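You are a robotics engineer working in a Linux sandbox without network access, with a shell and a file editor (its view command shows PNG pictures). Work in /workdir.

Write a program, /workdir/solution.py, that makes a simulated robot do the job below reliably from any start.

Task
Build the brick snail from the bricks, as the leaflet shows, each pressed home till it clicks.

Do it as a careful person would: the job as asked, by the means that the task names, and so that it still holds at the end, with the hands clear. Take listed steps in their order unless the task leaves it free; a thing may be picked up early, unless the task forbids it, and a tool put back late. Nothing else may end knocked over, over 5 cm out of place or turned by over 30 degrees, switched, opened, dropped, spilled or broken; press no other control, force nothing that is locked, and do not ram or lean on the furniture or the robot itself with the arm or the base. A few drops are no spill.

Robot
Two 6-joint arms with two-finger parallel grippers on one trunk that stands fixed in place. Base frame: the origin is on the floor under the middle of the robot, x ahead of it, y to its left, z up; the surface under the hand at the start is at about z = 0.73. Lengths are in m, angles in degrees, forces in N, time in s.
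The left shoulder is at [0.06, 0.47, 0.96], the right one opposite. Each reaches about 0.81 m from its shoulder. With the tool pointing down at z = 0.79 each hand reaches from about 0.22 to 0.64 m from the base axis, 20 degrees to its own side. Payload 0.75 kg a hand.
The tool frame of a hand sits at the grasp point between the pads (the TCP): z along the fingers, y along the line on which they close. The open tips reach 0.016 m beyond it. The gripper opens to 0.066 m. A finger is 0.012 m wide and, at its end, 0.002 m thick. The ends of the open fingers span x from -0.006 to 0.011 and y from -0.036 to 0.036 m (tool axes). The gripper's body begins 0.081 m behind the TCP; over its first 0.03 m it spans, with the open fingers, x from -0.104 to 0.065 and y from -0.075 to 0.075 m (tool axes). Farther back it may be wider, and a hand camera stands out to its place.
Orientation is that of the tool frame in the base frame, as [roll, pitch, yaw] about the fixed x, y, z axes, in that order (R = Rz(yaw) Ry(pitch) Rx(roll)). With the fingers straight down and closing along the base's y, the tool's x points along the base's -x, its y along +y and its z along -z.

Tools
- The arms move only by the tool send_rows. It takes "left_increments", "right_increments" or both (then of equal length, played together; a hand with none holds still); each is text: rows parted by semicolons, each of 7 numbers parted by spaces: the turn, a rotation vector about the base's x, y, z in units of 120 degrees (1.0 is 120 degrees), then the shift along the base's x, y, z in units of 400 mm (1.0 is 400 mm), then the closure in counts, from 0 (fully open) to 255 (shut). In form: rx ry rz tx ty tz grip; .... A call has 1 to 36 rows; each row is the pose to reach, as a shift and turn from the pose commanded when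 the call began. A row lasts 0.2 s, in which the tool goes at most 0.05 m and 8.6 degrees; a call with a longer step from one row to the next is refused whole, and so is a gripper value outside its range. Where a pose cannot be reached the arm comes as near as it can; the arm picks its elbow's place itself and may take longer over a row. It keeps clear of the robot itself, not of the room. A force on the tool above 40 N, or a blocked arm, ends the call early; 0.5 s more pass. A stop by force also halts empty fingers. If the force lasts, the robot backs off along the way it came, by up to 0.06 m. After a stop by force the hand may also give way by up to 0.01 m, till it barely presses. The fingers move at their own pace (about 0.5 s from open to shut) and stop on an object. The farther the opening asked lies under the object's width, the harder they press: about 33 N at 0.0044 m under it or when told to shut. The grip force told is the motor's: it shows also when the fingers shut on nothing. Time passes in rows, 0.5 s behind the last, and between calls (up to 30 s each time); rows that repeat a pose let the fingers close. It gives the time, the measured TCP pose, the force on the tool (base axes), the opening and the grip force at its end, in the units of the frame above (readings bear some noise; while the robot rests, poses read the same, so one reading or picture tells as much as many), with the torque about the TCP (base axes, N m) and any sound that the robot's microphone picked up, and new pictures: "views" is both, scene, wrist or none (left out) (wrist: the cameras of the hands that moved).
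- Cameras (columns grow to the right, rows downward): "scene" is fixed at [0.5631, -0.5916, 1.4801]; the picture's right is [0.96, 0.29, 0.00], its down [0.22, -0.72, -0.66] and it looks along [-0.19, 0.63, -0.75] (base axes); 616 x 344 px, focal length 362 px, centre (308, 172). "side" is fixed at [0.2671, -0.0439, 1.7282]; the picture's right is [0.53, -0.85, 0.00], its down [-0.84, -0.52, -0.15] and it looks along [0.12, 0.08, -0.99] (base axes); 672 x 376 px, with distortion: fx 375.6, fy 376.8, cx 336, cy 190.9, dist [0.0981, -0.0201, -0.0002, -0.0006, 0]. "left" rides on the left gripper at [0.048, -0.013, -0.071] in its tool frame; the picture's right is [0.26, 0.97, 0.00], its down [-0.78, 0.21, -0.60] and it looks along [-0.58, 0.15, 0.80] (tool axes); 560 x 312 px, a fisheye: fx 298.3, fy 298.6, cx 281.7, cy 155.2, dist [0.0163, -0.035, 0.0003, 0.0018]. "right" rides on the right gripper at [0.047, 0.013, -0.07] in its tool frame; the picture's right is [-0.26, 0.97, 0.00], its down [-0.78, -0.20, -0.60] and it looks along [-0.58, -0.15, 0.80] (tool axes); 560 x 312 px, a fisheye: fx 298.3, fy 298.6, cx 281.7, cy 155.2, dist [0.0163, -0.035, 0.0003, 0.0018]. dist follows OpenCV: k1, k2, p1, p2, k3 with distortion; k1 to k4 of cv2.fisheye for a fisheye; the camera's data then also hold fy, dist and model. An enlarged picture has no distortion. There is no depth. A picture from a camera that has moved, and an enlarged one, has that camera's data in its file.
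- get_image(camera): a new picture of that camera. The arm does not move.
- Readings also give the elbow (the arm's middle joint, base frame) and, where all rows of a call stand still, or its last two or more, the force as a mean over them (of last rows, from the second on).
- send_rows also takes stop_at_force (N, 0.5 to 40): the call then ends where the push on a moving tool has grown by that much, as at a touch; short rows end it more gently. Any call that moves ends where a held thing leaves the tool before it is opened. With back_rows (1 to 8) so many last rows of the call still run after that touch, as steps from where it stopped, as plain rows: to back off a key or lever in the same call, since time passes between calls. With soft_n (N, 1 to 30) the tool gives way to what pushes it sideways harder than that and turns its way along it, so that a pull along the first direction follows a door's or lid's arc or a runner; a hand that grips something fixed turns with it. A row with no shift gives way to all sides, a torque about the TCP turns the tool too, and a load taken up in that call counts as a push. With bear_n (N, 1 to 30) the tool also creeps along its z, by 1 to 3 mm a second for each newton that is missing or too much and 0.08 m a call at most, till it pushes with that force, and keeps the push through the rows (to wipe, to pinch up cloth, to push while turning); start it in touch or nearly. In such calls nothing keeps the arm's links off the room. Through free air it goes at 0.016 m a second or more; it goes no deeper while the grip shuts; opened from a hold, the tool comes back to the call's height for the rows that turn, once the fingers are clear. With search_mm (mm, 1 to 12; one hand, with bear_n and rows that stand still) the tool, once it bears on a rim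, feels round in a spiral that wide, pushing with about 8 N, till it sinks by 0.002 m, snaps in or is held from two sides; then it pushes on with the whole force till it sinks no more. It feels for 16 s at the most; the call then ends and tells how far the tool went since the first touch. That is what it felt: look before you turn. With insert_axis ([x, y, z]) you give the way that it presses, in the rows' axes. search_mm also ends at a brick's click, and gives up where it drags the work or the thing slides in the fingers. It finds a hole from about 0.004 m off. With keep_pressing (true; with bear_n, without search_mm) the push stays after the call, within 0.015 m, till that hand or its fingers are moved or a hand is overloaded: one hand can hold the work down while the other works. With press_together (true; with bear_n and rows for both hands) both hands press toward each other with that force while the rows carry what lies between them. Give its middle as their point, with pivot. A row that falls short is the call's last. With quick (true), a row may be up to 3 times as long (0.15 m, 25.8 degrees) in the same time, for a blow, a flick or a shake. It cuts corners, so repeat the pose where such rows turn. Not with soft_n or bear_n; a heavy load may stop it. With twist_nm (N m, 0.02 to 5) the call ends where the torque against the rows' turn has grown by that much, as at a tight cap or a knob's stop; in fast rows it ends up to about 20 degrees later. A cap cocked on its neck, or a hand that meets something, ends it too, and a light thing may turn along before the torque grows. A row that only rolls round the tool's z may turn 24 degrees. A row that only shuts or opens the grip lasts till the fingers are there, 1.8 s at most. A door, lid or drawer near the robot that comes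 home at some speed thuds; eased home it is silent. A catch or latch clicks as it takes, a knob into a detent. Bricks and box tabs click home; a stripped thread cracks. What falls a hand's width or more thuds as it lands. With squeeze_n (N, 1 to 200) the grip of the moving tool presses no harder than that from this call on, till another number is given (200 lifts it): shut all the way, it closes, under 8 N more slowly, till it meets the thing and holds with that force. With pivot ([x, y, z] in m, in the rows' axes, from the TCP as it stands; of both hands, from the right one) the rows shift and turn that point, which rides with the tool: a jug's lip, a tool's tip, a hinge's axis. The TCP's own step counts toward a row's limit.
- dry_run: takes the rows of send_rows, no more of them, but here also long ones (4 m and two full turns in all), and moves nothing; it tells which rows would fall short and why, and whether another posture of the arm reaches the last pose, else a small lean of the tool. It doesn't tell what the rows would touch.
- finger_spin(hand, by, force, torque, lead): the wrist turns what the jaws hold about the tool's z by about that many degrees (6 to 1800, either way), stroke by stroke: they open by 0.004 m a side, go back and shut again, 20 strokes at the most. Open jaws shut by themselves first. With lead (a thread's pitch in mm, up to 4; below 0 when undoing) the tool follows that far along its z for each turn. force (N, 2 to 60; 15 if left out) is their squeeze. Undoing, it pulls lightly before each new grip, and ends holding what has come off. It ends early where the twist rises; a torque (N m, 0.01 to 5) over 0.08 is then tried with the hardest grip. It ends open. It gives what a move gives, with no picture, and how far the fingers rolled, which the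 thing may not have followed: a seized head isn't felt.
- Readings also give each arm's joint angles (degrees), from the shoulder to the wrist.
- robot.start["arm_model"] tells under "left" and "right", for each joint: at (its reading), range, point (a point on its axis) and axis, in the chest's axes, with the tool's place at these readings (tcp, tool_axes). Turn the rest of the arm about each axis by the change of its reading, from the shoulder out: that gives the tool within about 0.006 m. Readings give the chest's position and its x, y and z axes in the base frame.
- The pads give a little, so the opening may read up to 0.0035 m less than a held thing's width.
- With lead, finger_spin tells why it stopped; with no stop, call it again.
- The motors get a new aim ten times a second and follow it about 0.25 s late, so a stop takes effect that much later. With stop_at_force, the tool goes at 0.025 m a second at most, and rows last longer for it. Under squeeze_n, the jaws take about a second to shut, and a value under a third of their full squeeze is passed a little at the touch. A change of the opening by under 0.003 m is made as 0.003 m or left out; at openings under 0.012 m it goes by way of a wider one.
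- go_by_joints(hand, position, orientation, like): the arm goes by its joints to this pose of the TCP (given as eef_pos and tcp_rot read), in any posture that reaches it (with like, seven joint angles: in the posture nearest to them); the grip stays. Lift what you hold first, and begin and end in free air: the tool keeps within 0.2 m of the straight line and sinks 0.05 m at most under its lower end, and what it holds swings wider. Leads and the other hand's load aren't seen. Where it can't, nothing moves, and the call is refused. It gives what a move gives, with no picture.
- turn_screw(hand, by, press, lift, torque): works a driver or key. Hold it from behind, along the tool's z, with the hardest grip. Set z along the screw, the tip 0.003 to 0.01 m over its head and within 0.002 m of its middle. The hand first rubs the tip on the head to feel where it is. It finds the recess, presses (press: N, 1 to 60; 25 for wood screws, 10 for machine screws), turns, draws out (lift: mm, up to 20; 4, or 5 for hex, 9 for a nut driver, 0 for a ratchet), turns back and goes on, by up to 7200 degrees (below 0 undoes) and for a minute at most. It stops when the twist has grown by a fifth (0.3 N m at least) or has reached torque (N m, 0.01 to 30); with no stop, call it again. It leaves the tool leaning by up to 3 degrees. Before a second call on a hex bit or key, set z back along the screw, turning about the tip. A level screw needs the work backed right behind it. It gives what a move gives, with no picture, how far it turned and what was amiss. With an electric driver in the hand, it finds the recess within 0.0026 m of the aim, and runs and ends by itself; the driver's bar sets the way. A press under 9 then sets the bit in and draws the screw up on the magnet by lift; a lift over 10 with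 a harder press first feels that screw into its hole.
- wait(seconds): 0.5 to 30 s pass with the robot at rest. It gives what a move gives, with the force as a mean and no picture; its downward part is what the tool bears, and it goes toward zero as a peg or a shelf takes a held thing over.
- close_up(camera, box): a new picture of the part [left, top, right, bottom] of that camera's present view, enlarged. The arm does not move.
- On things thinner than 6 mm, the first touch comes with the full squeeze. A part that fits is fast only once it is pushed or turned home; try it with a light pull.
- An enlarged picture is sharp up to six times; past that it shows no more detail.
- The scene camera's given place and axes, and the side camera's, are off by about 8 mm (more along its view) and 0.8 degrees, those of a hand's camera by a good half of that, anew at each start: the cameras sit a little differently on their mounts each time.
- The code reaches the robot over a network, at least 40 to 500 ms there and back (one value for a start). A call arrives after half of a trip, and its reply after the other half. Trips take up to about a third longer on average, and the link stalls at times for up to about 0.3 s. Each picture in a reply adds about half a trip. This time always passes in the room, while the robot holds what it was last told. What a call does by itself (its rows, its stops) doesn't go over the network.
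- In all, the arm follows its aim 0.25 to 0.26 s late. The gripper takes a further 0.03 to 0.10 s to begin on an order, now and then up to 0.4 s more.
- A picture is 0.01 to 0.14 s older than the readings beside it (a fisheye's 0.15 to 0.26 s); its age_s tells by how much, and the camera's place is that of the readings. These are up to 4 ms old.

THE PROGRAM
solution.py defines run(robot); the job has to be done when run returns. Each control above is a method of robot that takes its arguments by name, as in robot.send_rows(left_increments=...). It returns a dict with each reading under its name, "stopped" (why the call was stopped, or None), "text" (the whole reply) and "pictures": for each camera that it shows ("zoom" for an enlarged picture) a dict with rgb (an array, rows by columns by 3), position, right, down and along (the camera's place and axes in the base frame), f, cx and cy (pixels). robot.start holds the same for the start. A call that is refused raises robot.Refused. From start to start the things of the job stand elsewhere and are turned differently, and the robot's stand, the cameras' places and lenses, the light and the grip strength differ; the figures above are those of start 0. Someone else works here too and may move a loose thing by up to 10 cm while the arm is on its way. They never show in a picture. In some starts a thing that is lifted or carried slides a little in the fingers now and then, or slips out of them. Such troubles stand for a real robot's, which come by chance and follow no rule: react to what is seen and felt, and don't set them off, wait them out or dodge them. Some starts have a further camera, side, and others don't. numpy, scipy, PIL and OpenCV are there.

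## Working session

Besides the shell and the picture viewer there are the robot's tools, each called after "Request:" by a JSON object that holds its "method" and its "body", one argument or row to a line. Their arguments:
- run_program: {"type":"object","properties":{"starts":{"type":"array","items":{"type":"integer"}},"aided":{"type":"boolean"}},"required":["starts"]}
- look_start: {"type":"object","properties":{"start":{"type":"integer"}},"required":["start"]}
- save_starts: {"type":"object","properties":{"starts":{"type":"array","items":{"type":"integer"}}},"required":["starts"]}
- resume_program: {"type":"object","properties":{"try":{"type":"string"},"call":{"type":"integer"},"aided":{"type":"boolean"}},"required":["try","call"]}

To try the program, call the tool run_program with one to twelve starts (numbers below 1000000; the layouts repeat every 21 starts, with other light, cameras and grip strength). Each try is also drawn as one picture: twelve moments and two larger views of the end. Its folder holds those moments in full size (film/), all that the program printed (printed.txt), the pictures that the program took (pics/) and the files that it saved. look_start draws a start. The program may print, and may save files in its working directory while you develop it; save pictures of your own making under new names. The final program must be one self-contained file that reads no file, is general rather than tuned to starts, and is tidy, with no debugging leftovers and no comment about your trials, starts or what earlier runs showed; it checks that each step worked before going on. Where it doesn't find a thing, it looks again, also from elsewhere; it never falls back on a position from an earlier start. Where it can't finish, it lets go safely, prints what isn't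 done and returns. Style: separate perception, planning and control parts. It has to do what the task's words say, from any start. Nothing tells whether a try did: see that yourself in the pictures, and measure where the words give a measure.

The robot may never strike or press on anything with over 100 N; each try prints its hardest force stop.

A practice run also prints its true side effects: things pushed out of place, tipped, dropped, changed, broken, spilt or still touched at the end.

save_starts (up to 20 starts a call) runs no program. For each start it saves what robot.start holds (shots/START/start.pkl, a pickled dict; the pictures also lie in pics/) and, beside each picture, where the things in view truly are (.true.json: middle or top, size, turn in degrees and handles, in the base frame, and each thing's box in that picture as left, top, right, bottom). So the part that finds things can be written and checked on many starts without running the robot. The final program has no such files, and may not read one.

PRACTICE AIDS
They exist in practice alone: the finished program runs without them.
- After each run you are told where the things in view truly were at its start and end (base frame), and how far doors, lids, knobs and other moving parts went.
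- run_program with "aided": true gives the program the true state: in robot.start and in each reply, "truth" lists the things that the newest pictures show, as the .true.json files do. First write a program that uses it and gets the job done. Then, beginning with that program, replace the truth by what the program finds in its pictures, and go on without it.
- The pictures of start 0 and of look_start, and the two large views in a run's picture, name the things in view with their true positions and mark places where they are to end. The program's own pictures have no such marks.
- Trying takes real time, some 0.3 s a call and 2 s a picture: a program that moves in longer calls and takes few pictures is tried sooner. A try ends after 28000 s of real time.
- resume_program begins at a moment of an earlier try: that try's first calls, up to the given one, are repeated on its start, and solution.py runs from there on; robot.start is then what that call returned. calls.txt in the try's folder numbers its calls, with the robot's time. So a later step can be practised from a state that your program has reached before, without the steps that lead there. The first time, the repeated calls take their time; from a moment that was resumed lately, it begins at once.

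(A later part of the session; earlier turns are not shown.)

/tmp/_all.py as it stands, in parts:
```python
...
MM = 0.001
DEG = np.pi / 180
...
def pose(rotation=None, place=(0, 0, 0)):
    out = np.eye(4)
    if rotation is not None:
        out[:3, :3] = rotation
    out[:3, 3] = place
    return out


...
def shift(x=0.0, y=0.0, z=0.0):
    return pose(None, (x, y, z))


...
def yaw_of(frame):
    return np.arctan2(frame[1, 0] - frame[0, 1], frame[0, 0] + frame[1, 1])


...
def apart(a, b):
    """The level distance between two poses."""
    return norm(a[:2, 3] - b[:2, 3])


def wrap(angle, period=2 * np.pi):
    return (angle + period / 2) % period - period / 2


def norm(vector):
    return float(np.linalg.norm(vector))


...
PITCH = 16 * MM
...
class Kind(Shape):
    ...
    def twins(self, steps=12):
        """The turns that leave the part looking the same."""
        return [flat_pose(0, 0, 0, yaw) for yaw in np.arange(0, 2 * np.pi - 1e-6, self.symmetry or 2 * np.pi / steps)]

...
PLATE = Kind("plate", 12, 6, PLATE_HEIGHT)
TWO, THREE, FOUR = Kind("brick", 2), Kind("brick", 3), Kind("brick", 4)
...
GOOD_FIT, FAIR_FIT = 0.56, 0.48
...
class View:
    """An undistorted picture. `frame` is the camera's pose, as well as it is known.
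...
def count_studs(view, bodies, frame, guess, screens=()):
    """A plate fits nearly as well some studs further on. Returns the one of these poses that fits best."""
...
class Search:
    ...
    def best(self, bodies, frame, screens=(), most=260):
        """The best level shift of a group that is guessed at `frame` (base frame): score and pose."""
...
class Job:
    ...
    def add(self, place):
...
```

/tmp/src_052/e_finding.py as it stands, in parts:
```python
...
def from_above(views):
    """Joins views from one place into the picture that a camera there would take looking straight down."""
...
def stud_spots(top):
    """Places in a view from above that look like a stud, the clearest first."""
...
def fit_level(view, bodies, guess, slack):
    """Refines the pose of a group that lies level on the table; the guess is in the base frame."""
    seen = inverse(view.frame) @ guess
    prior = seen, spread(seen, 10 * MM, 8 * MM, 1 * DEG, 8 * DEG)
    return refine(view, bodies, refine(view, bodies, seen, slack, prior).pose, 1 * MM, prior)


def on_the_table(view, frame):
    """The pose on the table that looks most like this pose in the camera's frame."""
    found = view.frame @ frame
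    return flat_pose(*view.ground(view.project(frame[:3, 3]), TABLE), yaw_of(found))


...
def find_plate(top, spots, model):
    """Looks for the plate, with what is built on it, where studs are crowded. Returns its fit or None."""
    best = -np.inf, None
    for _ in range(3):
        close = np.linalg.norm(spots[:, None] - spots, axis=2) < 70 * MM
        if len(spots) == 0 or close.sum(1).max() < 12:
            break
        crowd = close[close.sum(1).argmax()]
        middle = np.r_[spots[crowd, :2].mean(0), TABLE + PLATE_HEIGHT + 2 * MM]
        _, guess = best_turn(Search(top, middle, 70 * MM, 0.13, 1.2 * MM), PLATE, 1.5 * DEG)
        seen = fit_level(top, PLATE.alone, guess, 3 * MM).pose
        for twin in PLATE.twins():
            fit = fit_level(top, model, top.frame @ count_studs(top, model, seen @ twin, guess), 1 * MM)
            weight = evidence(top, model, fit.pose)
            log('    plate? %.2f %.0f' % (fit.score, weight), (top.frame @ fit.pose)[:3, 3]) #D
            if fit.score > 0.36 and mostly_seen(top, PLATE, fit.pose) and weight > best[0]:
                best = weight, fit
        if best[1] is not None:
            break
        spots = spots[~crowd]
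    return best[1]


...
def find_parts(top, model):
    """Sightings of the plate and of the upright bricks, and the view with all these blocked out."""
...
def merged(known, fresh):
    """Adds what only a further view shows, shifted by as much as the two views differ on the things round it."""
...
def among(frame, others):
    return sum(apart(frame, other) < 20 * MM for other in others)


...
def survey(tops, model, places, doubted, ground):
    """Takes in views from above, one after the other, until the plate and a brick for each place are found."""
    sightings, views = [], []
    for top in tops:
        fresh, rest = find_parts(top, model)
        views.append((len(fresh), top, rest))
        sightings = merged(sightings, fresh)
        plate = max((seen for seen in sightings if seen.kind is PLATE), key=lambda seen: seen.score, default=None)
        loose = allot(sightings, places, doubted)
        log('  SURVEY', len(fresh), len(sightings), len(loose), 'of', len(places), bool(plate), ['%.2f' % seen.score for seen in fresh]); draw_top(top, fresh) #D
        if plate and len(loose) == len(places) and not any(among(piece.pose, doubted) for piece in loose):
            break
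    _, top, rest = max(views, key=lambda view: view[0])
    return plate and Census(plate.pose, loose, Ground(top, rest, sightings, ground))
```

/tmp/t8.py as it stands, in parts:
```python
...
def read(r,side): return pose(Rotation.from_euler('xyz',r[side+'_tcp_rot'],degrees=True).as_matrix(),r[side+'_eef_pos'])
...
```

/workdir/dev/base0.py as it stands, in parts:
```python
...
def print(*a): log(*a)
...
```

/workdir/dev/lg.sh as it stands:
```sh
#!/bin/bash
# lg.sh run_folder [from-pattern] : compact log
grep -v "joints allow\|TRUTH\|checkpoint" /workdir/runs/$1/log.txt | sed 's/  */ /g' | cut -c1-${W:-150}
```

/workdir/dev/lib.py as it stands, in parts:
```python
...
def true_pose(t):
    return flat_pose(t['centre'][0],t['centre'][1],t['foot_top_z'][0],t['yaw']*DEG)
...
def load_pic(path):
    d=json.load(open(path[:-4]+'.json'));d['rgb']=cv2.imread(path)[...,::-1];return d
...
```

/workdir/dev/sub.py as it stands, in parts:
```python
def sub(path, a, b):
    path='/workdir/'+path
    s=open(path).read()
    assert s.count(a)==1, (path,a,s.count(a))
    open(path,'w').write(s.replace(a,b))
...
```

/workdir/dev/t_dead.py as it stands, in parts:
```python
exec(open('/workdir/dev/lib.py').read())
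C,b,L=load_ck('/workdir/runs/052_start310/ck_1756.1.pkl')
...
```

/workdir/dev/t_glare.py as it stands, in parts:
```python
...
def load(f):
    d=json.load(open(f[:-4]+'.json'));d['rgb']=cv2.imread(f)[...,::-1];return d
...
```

View /tmp/dead.png

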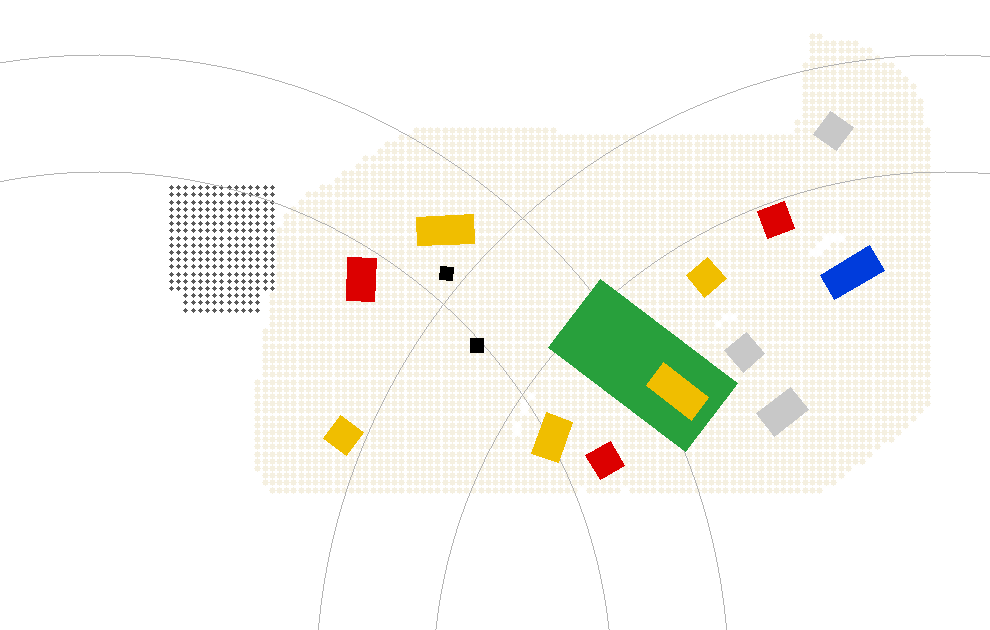

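```bash
cd /workdir; W=200 dev/lg.sh 052_start301 | grep -n -B14 -A12 "SETBACK" | grep -v "pic \|LOOSE" | cut -c1-170
```

```text
38- held 0.69 n118 [ 0.1 -0.1 -0.2 | 0.2 -0.4 0.4]
39- go [ 1.2 -2.3 3.5 | -0.5 -0.4 -0.2] t 83 w 0.0304 [-4.58, 3.79, 6.89] sync [-0.83 -0.011 -1.758]
40- go [ 0.6 -1.0 0.3 | -0.2 -0.2 0.0] t 86 w 0.0394 [0.47, -0.32, -3.78] sync [0.463 0.206 0.042]
41-SITE [0.06 0.47 0.96] [ -60.0 60.0 0.0 | 0.0 0.0 30.0]
42- plate grasp 2.991307226120542 [ 48.0 -32.0 23.4 | 0.0 0.0 90.0]
43- go [ -0.9 -0.6 0.2 | 0.1 0.1 0.2] t 90 w 0.0304 [-5.82, 7.47, 0.72] sync [-1.061 -0.476 -2.648]
44- sight plate 12 rise 0 0.75 0.85 n974 [ -4.2 -4.9 1.4 | -0.6 -0.4 0.5]
46- go [ 0.2 0.2 -0.5 | 0.0 0.1 -0.4] t 92 w 0.0304 [0.58, -1.19, 1.92] sync [-0.606 -0.339 0.413]
47- sight plate 12 rise 0 0.31 0.42 n731 [ 5.6 -7.6 0.1 | 0.0 0.1 -0.4]
48- sight plate 12 rise 0 0.32 0.42 n731 [ 5.6 -7.6 0.1 | 0.1 0.1 -0.4]
49- sight plate 12 rise 0.006 0.32 0.43 n724 [ 5.4 -7.4 0.3 | 0.3 0.4 -0.5]
50- sight plate 12 rise -0.006 0.13 0.20 n766 [ 4.5 -7.3 -4.8 | -0.3 -0.3 -0.6]
52:SETBACK the green plate is not where it was seen 
53- go [ 2.3 -1.2 0.4 | 0.2 -0.7 -0.1] t 98 w 0.0304 [4.28, -0.98, 0.05] sync [0.545 0.072 1.225]
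54- go [ -3.2 -7.3 0.7 | -0.1 0.2 -0.3] t 102 w 0.0304 [-1.28, -2.98, -1.25] sync [-1.137 0.347 -0.7 ]
55- plate? 0.00 0 [ 0.905 -0.08 0.727]
56- plate? 0.00 0 [ 0.905 -0.08 0.727]
57- plate? 0.80 657 [0.531 0.066 0.73 ]
58- plate? 0.80 657 [0.531 0.066 0.73 ]
59- SURVEY 15 15 14 of 14 True ['0.80', '0.79', '0.80', '0.80', '0.74', '0.78', '0.77', '0.69', '0.69', '0.69', '0.68', '0.79', '0.74', '0.74', '0.65']
61- box? [0.548 0.518 0.73 ] 0.68 351
63-===== yellow 2x4 brick
64-SITE [0.06 0.47 0.96] [ -75.0 60.0 0.0 | 0.0 0.0 30.0]
--
713- sight slope 2 rise 0 0.72 0.76 n147 [ -0.1 0.1 0.5 | -0.1 -0.3 -0.1]
715- go [ -0.2 -0.6 -0.8 | 0.2 0.2 -0.2] t 902 w 0.042 [-0.21, -0.2, 2.07] sync [-0.476 -0.483 -0.047]
716- go [ -0.4 -0.2 0.1 | 0.1 0.2 -0.2] t 904 w 0.042 [-0.2, -0.17, 2.66] sync [-0.526 -0.43 0.228]
717- shut 0.0304 33.0
718- go [ 1.2 -0.3 1.6 | 0.1 -0.3 -0.1] t 906 w 0.0304 [1.08, -0.09, -3.66] sync [0.357 0.241 0.235]
719- held 0.73 n115 [ 0.3 0.3 -0.2 | -0.1 -0.1 -0.1]
720- go [ -0.7 -0.5 0.2 | -0.4 -0.1 -0.1] t 912 w 0.0304 [-5.2, 4.79, 0.09] sync [-1.214 0.275 -2.623]
721- held 0.73 n113 [ 0.6 -0.5 -1.1 | 0.7 0.6 0.1]
722- sight plate 12 rise 0 0.31 0.15 n996 [ -3.2 -0.0 0.1 | -0.7 0.2 -0.1]
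723- sight plate 12 rise 0 0.30 0.12 n995 [ -2.4 0.6 0.3 | -0.6 0.3 -0.1]
724- sight plate 12 rise 0.006 0.31 0.15 n962 [ -2.1 0.7 0.7 | -1.3 1.1 -0.1]
725- sight plate 12 rise -0.006 0.50 0.42 n944 [ -9.1 -4.3 -0.6 | 0.6 -1.3 -0.1]
727:SETBACK the plate is not where it was seen 
728- go [ 1.0 -1.4 -0.2 | 0.1 0.1 -0.1] t 916 w 0.0304 [0.52, -0.37, -3.5] sync [ 0.889 -0.381 0.61 ]
729- to [0.524 0.382]
730- go [ 0.5 0.7 0.6 | 0.3 0.1 0.0] t 923 w 0.0304 [0.34, -0.36, 1.95] sync [-0.57 -0.53 0.416]
731- held 0.68 n114 [ -0.6 0.5 1.1 | -0.7 -0.0 -0.1]
732- go [ 0.9 1.0 3.1 | 0.1 -0.3 -0.0] t 925 w 0.0304 [0.07, -0.37, 6.99] sync [-0.618 0.125 -0.261]
733- go [ 2.9 -0.0 2.6 | 0.0 -0.4 -0.2] t 928 w 0.0394 [3.02, -0.35, -3.94] sync [ 0.469 -0.004 0.895]
734- go [ 1.9 0.4 0.6 | 0.0 -0.3 -0.3] t 932 w 0.0394 [4.57, -1.08, 0.05] sync [ 0.64 -0.011 1.363]
735- go [ -1.4 -2.9 0.2 | -0.1 0.0 0.0] t 935 w 0.0394 [-0.76, -3.43, -1.19] sync [-0.221 -0.276 -1.247]
736- go [ -1.4 3.9 -0.1 | 0.2 -0.0 -0.0] t 939 w 0.0394 [-0.91, 3.31, -1.77] sync [-0.354 -0.2 -1.124]
737- plate? 0.00 0 [ 0.899 -0.089 0.736]
738- plate? 0.00 0 [ 0.899 -0.089 0.736]
739- plate? 0.47 256 [0.442 0.132 0.729]
```

```bash
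cd /workdir; W=330 dev/lg.sh 052_start305 | sed -n 1,135p | grep -v "pic \|LOOSE\|plate?\|box?" | cut -c1-300
```

```text
 confirm False [-0.308 -1.085 -0.29 0.022 0.077 -0.294]
 go [ -0.7 -0.6 -0.8 | -0.0 -0.1 0.0] t 4 w 0.0659 [3.0, 0.0, -1.7] sync [0.289 0.122 1.031]
 go [ -2.6 -4.3 0.9 | -0.2 0.2 -0.2] t 8 w 0.0659 [-1.06, -3.64, -1.28] sync [-0.459 -0.27 -0.836]
 confirm False [-0.242 -0.984 -0.276 0.266 0.138 -0.268]
 go [ -0.3 -0.1 -0.3 | -0.1 -0.3 -0.0] t 12 w 0.0659 [2.0, 0.6, -1.7] sync [0.198 0.042 0.743]
 go [ -1.1 4.2 -0.3 | 0.0 -0.1 -0.1] t 16 w 0.0659 [-0.99, 3.2, -1.24] sync [-0.496 0.008 -1.31 ]
 SURVEY 15 15 14 of 14 True ['0.81', '0.82', '0.79', '0.75', '0.78', '0.71', '0.73', '0.74', '0.74', '0.75', '0.70', '0.68', '0.78', '0.78', '0.56']
===== yellow 2x4 brick
SITE [0.06 0.47 0.96] [ -45.0 30.0 0.0 | 0.0 0.0 0.0]
 go [ -0.6 -0.9 -0.9 | -0.0 0.2 0.4] t 53 w 0.0659 [-3.83, 0.75, -1.31] sync [-0.463 -0.098 -1.205]
 go [ -2.5 2.6 -0.2 | -0.0 0.2 -0.0] t 57 w 0.0659 [-1.69, 0.61, 1.8] sync [-0.941 0.174 -0.688]
 go [ -1.7 0.0 -1.7 | 0.3 0.3 -0.2] t 61 w 0.0659 [-5.19, 1.73, 0.93] sync [-0.864 -0.013 -1.696]
 go [ 0.2 -1.1 -0.1 | -0.1 0.1 0.3] t 63 w 0.0659 [-1.37, 0.65, -1.58] sync [-0.07 -0.089 -0.308]
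 mount [ 0.046 -0.013 -0.071]
 sight brick 3 rise 0 0.80 0.90 n291 [ 11.3 1.5 -1.4 | -1.1 -0.6 0.3]
 plate grasp 2.64051916968606 [ 0.0 32.0 23.4 | -0.0 -0.0 -90.0]
 go [ -1.3 -0.8 -1.5 | 0.2 -0.2 -0.3] t 69 w 0.03 [-6.39, 6.13, 0.75] sync [-1.263 0.019 -2.896]
 sight plate 12 rise 0 0.80 0.87 n947 [ 3.4 -1.1 2.0 | -0.3 -0.1 -0.2]
 go [ 1.6 -0.5 0.3 | -0.1 -0.1 -0.1] t 71 w 0.03 [-4.12, 4.37, 1.69] sync [-1.034 -0.402 -1.81 ]
 sight plate 12 rise 0 0.77 0.85 n864 [ -0.2 0.2 0.3 | 0.0 -0.1 0.0]
 go [ -1.7 0.2 -1.2 | 0.1 0.1 -0.2] t 73 w 0.03 [1.67, -1.59, 1.81] sync [-0.826 0.049 0.608]
 go [ -0.2 -1.5 2.8 | -0.3 -0.3 -0.1] t 74 w 0.03 [8.09, -7.68, -2.99] sync [0.868 0.475 3.206]
 go [ -0.3 -1.1 1.3 | 0.2 -0.1 -0.0] t 76 w 0.03 [-6.89, 6.58, 0.96] sync [-1.089 -0.735 -2.435]
 go [ -1.0 -1.4 0.7 | 0.1 0.1 -0.2] t 78 w 0.03 [0.32, -0.53, 2.32] sync [-0.532 -0.462 0.475]
 shut 0.0237 33.1
 go [ -0.7 -0.8 -0.5 | 0.3 -0.1 0.1] t 82 w 0.0237 [6.34, -6.62, -4.3] sync [0.904 0.154 2.952]
 go [ -0.3 -1.2 0.7 | 0.1 -0.2 0.1] t 83 w 0.0237 [3.55, -3.48, 0.49] sync [0.226 0.125 1.534]
 go [ 0.2 -0.8 -0.7 | -0.2 -0.2 0.0] t 86 w 0.0285 [1.68, -1.99, -3.46] sync [0.6 0.483 0.524]
 sight plate 12 rise 0 0.77 0.85 n885 [ -0.8 -1.9 -0.1 | -0.0 -0.1 -0.8]
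PICK yellow 2x4 brick [0.289 0.109] 0.31 0.0476
 go [ -0.5 -0.8 -0.1 | 0.1 0.1 -0.1] t 91 w 0.0474 [3.99, -6.03, -2.81] sync [0.842 0.048 2.49 ]
 sight brick 4 rise 0 0.77 0.89 n394 [ 1.4 6.0 -1.1 | 1.2 0.2 0.3]
 go [ -1.9 -1.8 2.1 | -0.0 -0.1 -0.1] t 93 w 0.0474 [0.65, -1.23, 1.88] sync [-0.761 -0.072 0.586]
 sight brick 4 rise 0 0.72 0.88 n361 [ -0.0 -0.1 0.6 | -0.6 -0.1 0.1]
 go [ -0.9 -0.9 1.4 | 0.0 -0.1 -0.2] t 95 w 0.0474 [0.7, -1.17, 2.48] sync [-0.659 -0.061 0.526]
 go [ -0.8 -0.6 0.9 | -0.0 0.1 -0.0] t 96 w 0.0474 [3.44, -5.46, -3.64] sync [0.618 0.247 2.04 ]
 go [ -1.5 1.2 -1.5 | 0.1 0.2 -0.2] t 98 w 0.0474 [-3.23, 3.87, 2.0] sync [-0.784 0.028 -1.772]
 go [ 0.8 -1.8 0.2 | 0.1 -0.2 0.1] t 100 w 0.0474 [3.51, -5.05, -3.67] sync [ 0.874 -0.226 2.132]
 go [ 0.4 -1.5 -0.3 | -0.1 -0.2 -0.0] t 101 w 0.0474 [-3.15, 3.95, 2.26] sync [-0.664 -0.425 -1.606]
 go [ 0.8 -2.4 1.3 | -0.3 -0.2 0.0] t 103 w 0.0474 [0.71, -1.15, 2.0] sync [-0.54 -0.364 0.644]
 shut 0.0303 33.1
 go [ -0.1 -0.8 -0.4 | 0.2 0.1 0.1] t 106 w 0.0303 [0.36, 0.39, -3.73] sync [ 0.662 -0.257 0.294]
 held 0.72 n333 [ -0.7 0.2 -2.1 | 0.9 -0.4 0.4]
 go [ -0.4 0.6 -1.1 | 0.2 0.2 0.2] t 112 w 0.0303 [-3.39, 3.0, 1.24] sync [-0.81 -0.104 -1.612]
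 held 0.69 n332 [ 0.2 -0.1 -0.3 | 0.0 0.2 0.0]
 sight plate 12 rise 0 0.67 0.77 n690 [ -3.5 -5.9 0.7 | -0.6 -0.8 -0.1]
 go [ -0.4 -1.1 0.5 | -0.1 0.1 0.1] t 114 w 0.0303 [1.27, -1.1, 1.62] sync [-0.653 -0.297 0.683]
 held 0.67 n332 [ 0.1 0.0 -0.1 | -0.1 -0.0 0.0]
 sight plate 12 rise 0 0.69 0.78 n780 [ -0.2 0.1 0.1 | 0.2 0.0 -0.0]
 REL [ -0.7 -0.7 4.7 | 0.0 0.2 0.2]
 push 24 [8.11, -7.07, 28.39] sync [0.121 1.128 3.173] xyz [435.318 124.612 766.688] w 0.0303
 held 0.68 n332 [ 0.1 0.1 -0.2 | -0.1 0.3 -0.0]
 sight plate 12 rise 0 0.70 0.80 n764 [ 0.5 -0.2 -0.3 | 0.0 0.1 -0.1]
 REL [ -0.7 -0.4 4.4 | -0.3 -0.0 0.1]
 push 0 [-2.53, 2.1, -0.29] sync [-0.281 -0.277 -0.67 ] xyz [434.313 125.088 767.652] w 0.0303
 go [ -0.3 -0.0 0.2 | -0.2 0.1 -0.2] t 125 w 0.0303 [6.73, -6.07, -3.38] sync [0.772 0.405 2.584]
 held 0.67 n332 [ 0.0 0.0 -0.0 | -0.1 0.1 0.0]
 hang? 0.32 [ 0.6 0.7 8.0 | -0.3 1.0 -0.7]
 sight plate 12 rise 0 0.69 0.79 n790 [ -0.6 0.2 0.4 | -0.0 -0.1 0.2]
 REL [ -0.7 -0.8 4.0 | -0.2 0.0 0.1]
 SOUND heard: click
 push 24 [5.13, -4.74, 23.2] sync [-0.291 0.749 2.42 ] xyz [433.362 126.177 762.341] w 0.0303
 push 0 [1.27, -1.52, -0.21] sync [-0.021 0.189 0.484] xyz [433.271 126.285 762.744] w 0.0303
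 SET yellow 2x4 brick attempts 2 heard: click
 go [ -0.8 0.6 -1.0 | 0.1 0.2 0.0] t 136 w 0.0392 [0.38, -0.38, -3.62] sync [0.6 0.309 0.202]
 sight plate 12 rise 0 0.69 0.80 n1569 [ -1.4 0.3 0.1 | -0.0 -0.0 0.0]
 misfit yellow 2x4 brick 0.74 n361 [ 0.1 -0.0 0.3 | -0.2 -0.1 0.0]
===== yellow 2x4 brick
 go [ -0.4 -1.9 2.1 | -0.1 -0.5 0.1] t 144 w 0.0659 [5.01, -1.1, 0.52] sync [0.1 0.239 1.546]
 go [ -1.0 -2.1 -1.1 | -0.1 -0.1 -0.2] t 148 w 0.0659 [-3.37, -1.17, -0.61] sync [-0.812 0.329 -1.464]
 go [ 0.2 -0.2 1.5 | 0.3 0.0 -0.0] t 154 w 0.0659 [-1.95, -4.55, 0.93] sync [-1.09 0.123 -1.417]
 TEXT right hand out of reach, approached as far as the arm can: row 4 (row 4: the arm would meet the robot's body; short by 0.001 m and 7.0 degrees)
 STOPPED None [-0.2, -2.4, 1.2] [ 0.252 -0.131 -0.866 -0.216 0.283 42.879] [ 0. -1.108 -0.473 0. -0.624 0. ]
SETBACK the right arm was stopped: it cannot reach that far 
 go [ -1.5 -7.0 -0.9 | -0.3 0.1 0.1] t 160 w 0.0659 [-1.2, -3.54, -1.35] sync [-0.764 0.359 -1.149]
 confirm False [ 0.143 -0.931 -0.861 0.056 -0.03 0.021]
 go [ -4.5 -2.6 -3.0 | -0.3 0.7 -0.3] t 165 w 0.0659 [0.9, -1.1, -2.5] sync [0.072 0.38 0.178]
 go [ -2.1 6.6 0.2 | -0.1 -0.1 0.2] t 169 w 0.0659 [-1.05, 3.2, -1.39] sync [-1.119 0.384 -1.059]
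 SURVEY 14 14 13 of 13 True ['0.80', '0.82', '0.75', '0.78', '0.71', '0.73', '0.74', '0.75', '0.75', '0.70', '0.68', '0.78', '0.79', '0.56']
===== yellow 2x4 brick
 go [ -0.4 -0.9 -0.4 | -0.2 0.0 -0.3] t 206 w 0.0659 [-3.42, -0.83, -0.84] sync [-0.612 0.011 -1.164]
 go [ 0.4 0.1 1.7 | 0.4 -0.1 -0.6] t 212 w 0.0659 [-1.69, -4.76, 0.56] sync [-1.143 0.131 -1.422]
 TEXT right hand out of reach, approached as far as the arm can: row 4 (row 4: the arm would meet the robot's body; short by 0.001 m and 6.0 degrees)
 STOPPED None [0.0, -0.7, 0.3] [ 0.2 -0.081 -0.927 0.045 0.35 40.266] [ 0. -1.147 -0.356 0. -0.162 0. ]
SETBACK the right arm was stopped: it cannot reach that far 
 confirm False [ 0.109 -0.94 -0.833 -0.232 0.15 0.12 ]
 go [ -4.1 -0.7 -2.9 | 0.2 0.6 -0.3] t 219 w 0.0659 [0.0, 0.2, -3.1] sync [0.102 0.317 0.169]
 go [ -1.5 5.1 0.9 | -0.1 -0.0 0.2] t 223 w 0.0659 [-1.3, 3.24, -1.1] sync [-0.82 0.032 -1.094]
 SURVEY 14 14 13 of 13 True ['0.80', '0.82', '0.75', '0.78', '0.71', '0.72', '0.73', '0.75', '0.75', '0.70', '0.78', '0.68', '0.79', '0.56']
===== yellow 2x4 brick
 go [ -2.5 -0.4 -0.3 | -0.0 -0.1 -0.5] t 258 w 0.0659 [-3.48, -0.54, -0.89] sync [-1.109 0.381 -1.3 ]
 go [ 0.5 -0.5 0.2 | 0.2 -0.3 -0.7] t 264 w 0.0659 [-1.58, -4.52, 0.18] sync [-1.03 0.234 -1.553]
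 TEXT right hand out of reach, approached as far as the arm can: row 4 (row 4: the arm would meet the robot's body; short by 0.001 m and 8.0 degrees)
 STOPPED None [-0.7, 0.7, -0.2] [ 0.024 -0.234 -1.029 0.103 0.58 43.1 ] [ 0. -1.179 -0.298 0. 0.027 0. ]
SETBACK the right arm was stopped: it cannot reach that far 
 confirm False [ 0.177 -0.992 -0.729 -0.13 0.058 -0.167]
 go [ -3.7 -1.6 -2.6 | 0.0 0.6 -0.6] t 272 w 0.0659 [1.8, 0.5, -3.2] sync [0.136 0.355 0.793]
 go [ -1.6 5.1 -0.1 | -0.1 -0.0 0.3] t 275 w 0.0659 [-0.93, 2.81, -1.52] sync [-0.726 0.298 -0.643]
 SURVEY 14 14 13 of 13 True ['0.80', '0.82', '0.75', '0.78', '0.71', '0.73', '0.74', '0.75', '0.74', '0.70', '0.68', '0.78', '0.79', '0.56']
```

```bash
cd /workdir; W=200 dev/lg.sh 052_start301 | sed -n '680,775p' | grep -v "^ go\|LOOSE" | cut -c1-170; W=200 dev/lg.sh 052_start305 | sed -n '135,150p' | cut -c1-200
```

```text
 sight plate 12 rise 0 0.76 0.81 n1098 [ 5.5 7.1 0.1 | 0.6 0.5 -0.1]
 pic 99 site
 held 0.65 n179 [ 0.1 -0.1 -0.3 | 0.1 -0.4 0.1]
 sight plate 12 rise 0 0.73 0.80 n969 [ 0.1 -0.2 -0.5 | -0.0 0.0 0.1]
 pic 100 site
 REL [ -0.5 1.3 4.3 | 0.3 0.0 -0.0]
 held 0.64 n179 [ -0.0 0.0 0.1 | -0.0 0.2 -0.0]
 hang? 0.15 [ 1.0 1.4 8.5 | -4.8 1.1 -1.6]
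 sight plate 12 rise 0 0.72 0.79 n979 [ 0.5 -0.2 -0.0 | 0.1 -0.0 -0.0]
 pic 101 site
 REL [ -0.4 2.0 3.8 | 0.1 -0.0 -0.1]
 held 0.63 n179 [ -0.0 -0.0 -0.0 | 0.0 -0.1 -0.0]
 hang? 0.15 [ -0.1 -1.2 9.8 | -3.6 -1.3 0.6]
 sight plate 12 rise 0 0.73 0.79 n981 [ 1.0 -0.8 -0.1 | -0.1 0.0 -0.3]
 pic 102 site
 REL [ 0.4 -0.1 4.2 | 0.1 -0.2 0.1]
 SOUND heard: click
 push 24 [10.02, -7.85, 27.07] sync [-0.105 1.668 2.879] xyz [458.848 147.385 820.439] w 0.0304
 push 0 [4.68, -3.74, -0.08] sync [0.208 0.535 2.163] xyz [458.336 147.578 820.527] w 0.0304
 SET white 2x2 brick attempts 3 heard: click
 sight plate 12 rise 0 0.73 0.79 n1418 [ -1.9 1.4 -0.1 | 0.0 -0.0 0.1]
 pic 103 locate
 misfit white 2x2 brick 0.80 n209 [ -0.1 0.0 0.5 | -0.1 0.6 -0.0]
===== red 2x2 slope
PICK red 2x2 slope [0.519 0.401] 2.35 0.041600000000000005
 sight slope 2 rise 0 0.80 0.85 n163 [ 4.7 0.4 -0.9 | 0.2 -0.5 0.8]
 pic 104 locate
 sight slope 2 rise 0 0.72 0.76 n147 [ -0.1 0.1 0.5 | -0.1 -0.3 -0.1]
 pic 105 locate
 shut 0.0304 33.0
 held 0.73 n115 [ 0.3 0.3 -0.2 | -0.1 -0.1 -0.1]
 held 0.73 n113 [ 0.6 -0.5 -1.1 | 0.7 0.6 0.1]
 sight plate 12 rise 0 0.31 0.15 n996 [ -3.2 -0.0 0.1 | -0.7 0.2 -0.1]
 sight plate 12 rise 0 0.30 0.12 n995 [ -2.4 0.6 0.3 | -0.6 0.3 -0.1]
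 sight plate 12 rise 0.006 0.31 0.15 n962 [ -2.1 0.7 0.7 | -1.3 1.1 -0.1]
 sight plate 12 rise -0.006 0.50 0.42 n944 [ -9.1 -4.3 -0.6 | 0.6 -1.3 -0.1]
 pic 106 lost
SETBACK the plate is not where it was seen 
 to [0.524 0.382]
 held 0.68 n114 [ -0.6 0.5 1.1 | -0.7 -0.0 -0.1]
 plate? 0.00 0 [ 0.899 -0.089 0.736]
 plate? 0.00 0 [ 0.899 -0.089 0.736]
 plate? 0.47 256 [0.442 0.132 0.729]
 plate? 0.74 893 [0.442 0.132 0.729]
 SURVEY 5 5 4 of 4 True ['0.74', '0.80', '0.79', '0.73', '0.74']
 pic 107 top
 box? [0.548 0.518 0.73 ] 0.68 351
===== red 2x2 slope
PICK red 2x2 slope [0.519 0.379] 0.52 0.0476
 sight slope 2 rise 0 0.80 0.87 n163 [ 5.7 3.8 -0.7 | 0.3 -0.2 0.3]
 pic 108 locate
 sight slope 2 rise 0 0.75 0.80 n147 [ 0.3 0.1 0.6 | 0.1 0.1 -0.1]
 pic 109 locate
 shut 0.0304 32.9
 held 0.69 n118 [ -0.2 0.3 -0.3 | -0.1 0.4 -0.1]
 held 0.71 n115 [ 0.4 -0.3 -0.5 | 0.5 0.1 0.1]
 sight plate 12 rise 0 0.51 0.50 n921 [ -8.3 0.4 0.9 | -1.7 -0.4 -0.2]
 sight plate 12 rise 0 0.54 0.54 n852 [ -8.3 0.4 0.9 | -1.4 -0.2 -0.2]
 sight plate 12 rise 0.006 0.74 0.79 n923 [ -8.2 0.5 1.1 | -0.4 0.6 -0.3]
 pic 110 site
 held 0.67 n114 [ 0.2 -0.1 -0.5 | 0.1 -0.0 -0.2]
 sight plate 12 rise 0 0.69 0.82 n1080 [ 0.1 0.1 -0.0 | 0.0 0.1 0.0]
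 pic 111 site
 REL [ -1.0 1.4 4.2 | 0.3 0.2 0.0]
 held 0.66 n115 [ -0.0 0.2 0.1 | -0.2 0.1 -0.3]
 hang? 0.15 [ 0.5 -1.1 4.9 | 0.1 -3.8 -0.8]
 sight plate 12 rise 0 0.67 0.81 n1067 [ 0.5 0.1 0.1 | -0.0 -0.1 -0.1]
 pic 112 site
 REL [ 0.4 0.1 3.4 | -0.1 -0.1 0.1]
 SURVEY 14 14 13 of 13 True ['0.80', '0.82', '0.75', '0.78', '0.71', '0.73', '0.74', '0.75', '0.74', '0.70', '0.68', '0.78', '0.79', '0.56']
 pic 15 top
 box? [0.452 0.478 0.73 ] 0.69 552
 LOOSE [('yellow 2x4 brick', [0.425, -0.19]), ('yellow 2x2 slope', [0.531, -0.2]), ('blue 2x4 brick', [0.304, -0.171]), ('yellow 2x2 brick', [0.282, 0.195]), ('white 2x3 brick', [0.202, -0.198]), ('ye
===== yellow 2x4 brick
 go [ -1.0 -0.5 0.2 | -0.0 -0.1 -0.4] t 312 w 0.0659 [-3.46, -1.09, -1.19] sync [-0.865 0.038 -1.23 ]
 go [ 1.2 0.8 1.2 | 0.4 0.0 -0.0] t 318 w 0.0659 [-1.63, -5.01, 0.48] sync [-0.942 -0.164 -1.438]
 go [ 0.0 0.1 1.3 | -0.0 -0.1 0.2] t 321 w 0.0659 [-0.03, -0.81, -0.94] sync [-0.221 -0.124 0.086]
 go [ 0.0 0.3 1.5 | 0.1 0.1 -0.0] t 324 w 0.0659 [0.01, -0.07, -0.27] sync [-0.243 -0.114 0.046]
 mount [ 0.041 0.016 -0.074]
 sight slope 2 rise 0 0.76 0.77 n163 [ 14.1 9.2 -5.5 | -1.0 -3.4 2.5]
 pic 16 locate
RELAY yellow 2x4 brick [ 0.425 -0.19 0.73 ] [0. 0. 1.] right 0.19 0.0476 lean [-0. 0.]
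 go [ -0.5 -0.4 1.2 | 0.0 -0.2 0.1] t 331 w 0.0481 [-4.72, -3.86, 0.85] sync [-1.202 0.17 -2.017]
 sight brick 4 rise 0 0.80 0.91 n361 [ 2.2 6.3 4.9 | 1.3 -0.3 0.6]
 pic 17 locate
```

```bash
cd /workdir; ls /tmp/F_* 2>/dev/null | wc -l; for d in runs/04[1-9]_start* runs/052*; do s=${d##*start}; f=$(ls $d/ck_*.pkl 2>/dev/null | head -1); [ -n "$f" ] && echo -n "$((s%21)):$f "; done; echo; ls shots/0 shots/0/pics; python3 - <<'EOF'
import pickle
for f in ['runs/041_start23','runs/042_start5','runs/044_start12']:
    import glob
    p=sorted(glob.glob(f+'/ck_*.pkl'))[0]; s=pickle.load(open(p,'rb')); print(p,list(s),list(s['ground']))
EOF
```

```text
40
12:runs/042_start12/ck_0015.3.pkl 13:runs/042_start13/ck_0015.8.pkl 5:runs/042_start5/ck_0015.2.pkl 8:runs/042_start8/ck_0015.7.pkl 12:runs/044_start12/ck_0015.4.pkl 13:runs/044_start13/ck_0015.8.pkl 18:runs/044_start18/ck_0016.5.pkl 20:runs/044_start20/ck_0016.2.pkl 20:runs/045_start20/ck_1607.8.pkl 20:runs/046_start20/ck_1607.8.pkl 5:runs/049_start215/ck_0016.0.pkl 7:runs/049_start217/ck_0016.2.pkl 9:runs/049_start219/ck_0052.3.pkl 12:runs/049_start222/ck_0016.1.pkl 6:runs/052_start300/ck_0066.5.pkl 7:runs/052_start301/ck_0015.9.pkl 8:runs/052_start302/ck_0015.3.pkl 9:runs/052_start303/ck_0015.7.pkl 10:runs/052_start304/ck_0015.4.pkl 11:runs/052_start305/ck_0016.1.pkl 12:runs/052_start306/ck_0016.6.pkl 13:runs/052_start307/ck_0015.9.pkl 14:runs/052_start308/ck_0016.2.pkl 15:runs/052_start309/ck_0016.1.pkl 16:runs/052_start310/ck_0017.5.pkl 17:runs/052_start311/ck_0015.4.pkl 
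shots/0:
pics
start.pkl

shots/0/pics:
000_left.json
000_left.png
000_left.true.json
000_right.json
000_right.png
000_right.true.json
000_scene.json
000_scene.png
000_scene.true.json
000_side.json
000_side.png
000_side.true.jsonTraceback (most recent call last):
  File "<stdin>", line 4, in <module>
IndexError: list index out of range
```

```bash
cd /workdir; ls runs/052_start310/pics | head -30; cat runs/052_start310/pics/$(ls runs/052_start310/pics | grep json | sed -n 6p); echo; head -c 900 shots/16/pics/000_side.true.json; head -20 runs/052_start310/calls.txt
```

```text
000_left.json
000_left.png
000_right.json
000_right.png
000_scene.json
000_scene.png
000_side.json
000_side.png
010_zoom.json
010_zoom.png
011_zoom.json
011_zoom.png
012_zoom.json
012_zoom.png
013_zoom.json
013_zoom.png
014_zoom.json
014_zoom.png
015_zoom.json
015_zoom.png
016_zoom.json
016_zoom.png
020_zoom.json
020_zoom.png
023_zoom.json
023_zoom.png
025_zoom.json
025_zoom.png
028_zoom.json
028_zoom.png
{"position": [0.242, -0.2223, 1.7777], "right": [0.8211, -0.5708, 0.0], "down": [-0.5588, -0.8039, -0.2037], "along": [0.1163, 0.1673, -0.979], "f": 1608.6, "cx": 56.0, "cy": 658.2, "age_s": 0.043}
{"time_s": 0.0, "things": [{"name": "green base plate", "centre": [0.584, -0.102, 0.735], "size": [0.192, 0.096, 0.011], "yaw": -101.0, "tilt": 0, "foot_top_z": [0.73, 0.741], "box": [380, 119, 456, 195]}, {"name": "yellow two-by-two sloped brick", "centre": [0.455, -0.189, 0.742], "size": [0.032, 0.032, 0.023], "yaw": 105.0, "tilt": 0, "foot_top_z": [0.73, 0.753], "box": [402, 204, 420, 222]}, {"name": "yellow two-by-four brick", "centre": [0.557, 0.073, 0.742], "size": [0.064, 0.032, 0.023], "yaw": -88.0, "tilt": 0, "foot_top_z": [0.73, 0.753], "box": [347, 107, 373, 132]}, {"name": "yellow two-by-four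 brick", "centre": [0.31, -0.203, 0.742], "size": [0.064, 0.032, 0.023], "yaw": 108.0, "tilt": 0, "foot_top_z": [0.73, 0.753], "box": [361, 247, 392, 272]}, {"name": "red two-by-three brick", "centre": [0.503, 0.166, 0.742], "size": [0.048, 0.032, 0.023], "yaw": -2.0, "tilt": 0, "foot_top1 3.8 s send_rows
2 5.0 s go_by_joints
3 9.0 s send_rows
4 12.2 s send_rows
5 13.5 s go_by_joints
6 17.5 s send_rows
7 18.0 s close_up
8 18.7 s close_up
9 19.5 s close_up
10 20.2 s close_up
11 20.9 s close_up
12 21.6 s close_up
13 22.4 s close_up
14 53.6 s send_rows
15 55.1 s send_rows
16 55.6 s close_up
17 59.9 s send_rows
18 60.4 s close_up
19 64.0 s send_rows
20 64.5 s close_up
```

```bash
cd /workdir; cat > /tmp/ed.py <<'EOF'
import sys; sys.path.insert(0,'/workdir/dev')
from sub import *
sub('src/e_finding.py','''    """Looks for the plate, with what is built on it, where studs are crowded. Returns its fit or None."""
''','''    """Looks for the plate, with what is built on it, where studs are crowded. Returns its fit or None.

    Half of its studs fit just as well a quarter turn round, so all four ways are compared.
    """
''')
sub('src/e_finding.py','''        for twin in PLATE.twins():
            fit = fit_level(top, model, top.frame @ count_studs(top, model, seen @ twin, guess), 1 * MM)
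''','''        for quarters in TWO.twins():
            fit = fit_level(top, model, top.frame @ count_studs(top, model, seen @ quarters, guess), 1 * MM)
''')
sub('src/e_finding.py','''        if best[1] is not None:
            break
        spots''','''        if best[1] is not None and best[1].score > GOOD_FIT:
            break
        spots''')
sub('src/e_finding.py','''    sightings, views = [], []
    for top in tops:
        fresh, rest = find_parts(top, model)
        views.append((len(fresh), top, rest))
        sightings = merged(sightings, fresh)
        plate = max((seen for seen in sightings if seen.kind is PLATE), key=lambda seen: seen.score, default=None)
''','''    sightings, views, plate = [], [], None
    for top in tops:
        fresh, rest = find_parts(top, model)
        views.append((len(fresh), top, rest))
        if plate and plate.score < GOOD_FIT and any(seen.kind is PLATE and seen.score > plate.score for seen in fresh):
            sightings = [seen for seen in sightings if seen.kind is not PLATE]
        sightings = merged(sightings, fresh)
        plate = max((seen for seen in sightings if seen.kind is PLATE), key=lambda seen: seen.score, default=None)
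''')
sub('src/e_finding.py','''        if plate and len(loose) == len(places) and not any(among(piece.pose, doubted) for piece in loose):
            break
''','''        all_there = len(loose) == len(places) and not any(among(piece.pose, doubted) for piece in loose)
        if all_there and plate and plate.score > GOOD_FIT:
            break
''')
EOF
python3 /tmp/ed.py; cat > dev/t_plate.py <<'EOF'
exec(open('/workdir/dev/lib.py').read())
def first_top(run):
    files=sorted(glob.glob(run+'/pics/*_zoom.png'));views=[]
    for f in files:
        p=load_pic(f)
        if views and norm(np.array(p['position'])-views[0].frame[:3,3])>1e-3: break
        views.append(View(p))
    return from_above(views) if views and views[0].frame[2,3]>1.3 else None
if __name__=='__main__':
  runs=sorted(r for pat in sys.argv[2:] for r in glob.glob('/workdir/runs/'+pat));seen=set()
  for run in runs[int(sys.argv[1])::2]:
    s=int(run.split('start')[-1]);top=first_top(run)
    if top is None or (s,top.frame[2,3]>1.6) in seen: continue
    seen.add((s,top.frame[2,3]>1.6))
    tp=true_pose([t for t in json.load(open(f'/workdir/shots/{s%21}/pics/000_side.true.json'))['things'] if 'base plate' in t['name']][0])
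    t0=time.time();spots=stud_spots(top);fit=find_plate(top,spots,PLATE.alone);dt=time.time()-t0
    if not fit: print(run[14:],'NONE');continue
    got=on_the_table(top,fit.pose);bad=0
    for dx,dy in itertools.product((-3,0,3),repeat=2):
        st=fit.pose@shift(dx*PITCH,dy*PITCH)
        bad+=not np.allclose(count_studs(top,PLATE.alone,st,top.frame@st),fit.pose,atol=1e-3)
    print(run[14:],'side' if top.frame[2,3]>1.6 else 'scene','%.2f err %.0f mm %.0f deg'%(fit.score,apart(got,tp)/MM,wrap(yaw_of(got)-yaw_of(tp),np.pi)/DEG),'stuck',bad,'%.1fs'%dt,flush=True)
EOF
(python3 dev/t_plate.py 0 '03[3489]_*' '04[19]_*' '052_*' > /tmp/p0.txt 2>&1 &  python3 dev/t_plate.py 1 '03[3489]_*' '04[19]_*' '052_*' > /tmp/p1.txt 2>&1; wait); sort /tmp/p0.txt /tmp/p1.txt
```

```text
033_start0 side 0.83 err 3 mm -0 deg stuck 0 1.4s
033_start1 side 0.78 err 5 mm -0 deg stuck 0 1.7s
033_start12 side 0.78 err 4 mm -0 deg stuck 0 1.7s
033_start2 side 0.81 err 1 mm 0 deg stuck 0 1.8s
033_start5 side 0.78 err 5 mm -0 deg stuck 0 1.9s
033_start7 side 0.79 err 16 mm -1 deg stuck 0 1.8s
033_start8 side 0.79 err 19 mm -0 deg stuck 0 1.9s
033_start9 side 0.85 err 10 mm -0 deg stuck 0 1.7s
034_start13 side 0.81 err 6 mm -0 deg stuck 0 1.5s
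034_start14 side 0.80 err 1 mm 1 deg stuck 0 2.6s
034_start15 side 0.77 err 10 mm -0 deg stuck 0 1.7s
034_start16 side 0.75 err 6 mm 0 deg stuck 0 1.3s
034_start17 side 0.79 err 7 mm -0 deg stuck 0 1.6s
034_start18 side 0.80 err 3 mm -1 deg stuck 0 1.6s
034_start20 side 0.82 err 1 mm 0 deg stuck 0 1.9s
034_start4 side 0.83 err 20 mm -0 deg stuck 0 1.7s
038_start108 side 0.77 err 16 mm 1 deg stuck 0 1.6s
038_start111 side 0.83 err 4 mm 1 deg stuck 0 2.1s
038_start115 side 0.77 err 5 mm -1 deg stuck 0 2.1s
038_start116 side 0.86 err 1 mm -1 deg stuck 0 2.0s
038_start124 side 0.81 err 17 mm 0 deg stuck 0 1.4s
038_start16 side 0.75 err 6 mm 0 deg stuck 0 1.7s
038_start20 side 0.82 err 1 mm 0 deg stuck 0 1.8s
039_start211 scene 0.76 err 20 mm -1 deg stuck 0 0.9s
039_start212 scene 0.61 err 10 mm 1 deg stuck 0 1.0s
039_start215 scene 0.60 err 4 mm 0 deg stuck 0 1.0s
039_start217 scene 0.71 err 14 mm -1 deg stuck 0 1.1s
039_start219 NONE
039_start222 side 0.75 err 8 mm -0 deg stuck 0 2.0s
039_start223 scene 0.48 err 26 mm -1 deg stuck 0 2.8s
041_start17 scene 0.65 err 11 mm -0 deg stuck 0 1.2s
041_start219 scene 0.63 err 20 mm -0 deg stuck 0 0.9s
041_start23 scene 0.76 err 1 mm 0 deg stuck 0 1.0s
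041_start24 scene 0.71 err 19 mm -1 deg stuck 0 1.0s
041_start25 scene 0.74 err 17 mm 0 deg stuck 0 1.0s
041_start28 scene 0.77 err 8 mm -1 deg stuck 0 1.1s
041_start32 scene 0.74 err 3 mm -1 deg stuck 0 0.9s
041_start36 scene 0.67 err 10 mm -0 deg stuck 0 1.1s
052_start300 side 0.84 err 8 mm -0 deg stuck 0 2.1s
052_start301 side 0.80 err 9 mm -0 deg stuck 0 1.5s
052_start302 side 0.80 err 9 mm -1 deg stuck 0 1.8s
052_start303 side 0.83 err 20 mm -0 deg stuck 0 1.7s
052_start304 side 0.81 err 5 mm -1 deg stuck 0 1.8s
052_start305 side 0.81 err 9 mm -1 deg stuck 0 1.6s
052_start306 side 0.83 err 5 mm 0 deg stuck 0 1.6s
052_start307 side 0.80 err 9 mm 0 deg stuck 0 1.7s
052_start308 side 0.81 err 6 mm 0 deg stuck 0 2.6s
052_start309 side 0.82 err 3 mm -0 deg stuck 0 1.8s
052_start310 side 0.83 err 14 mm 0 deg stuck 0 1.3s
052_start311 side 0.85 err 9 mm -1 deg stuck 0 1.0s
```

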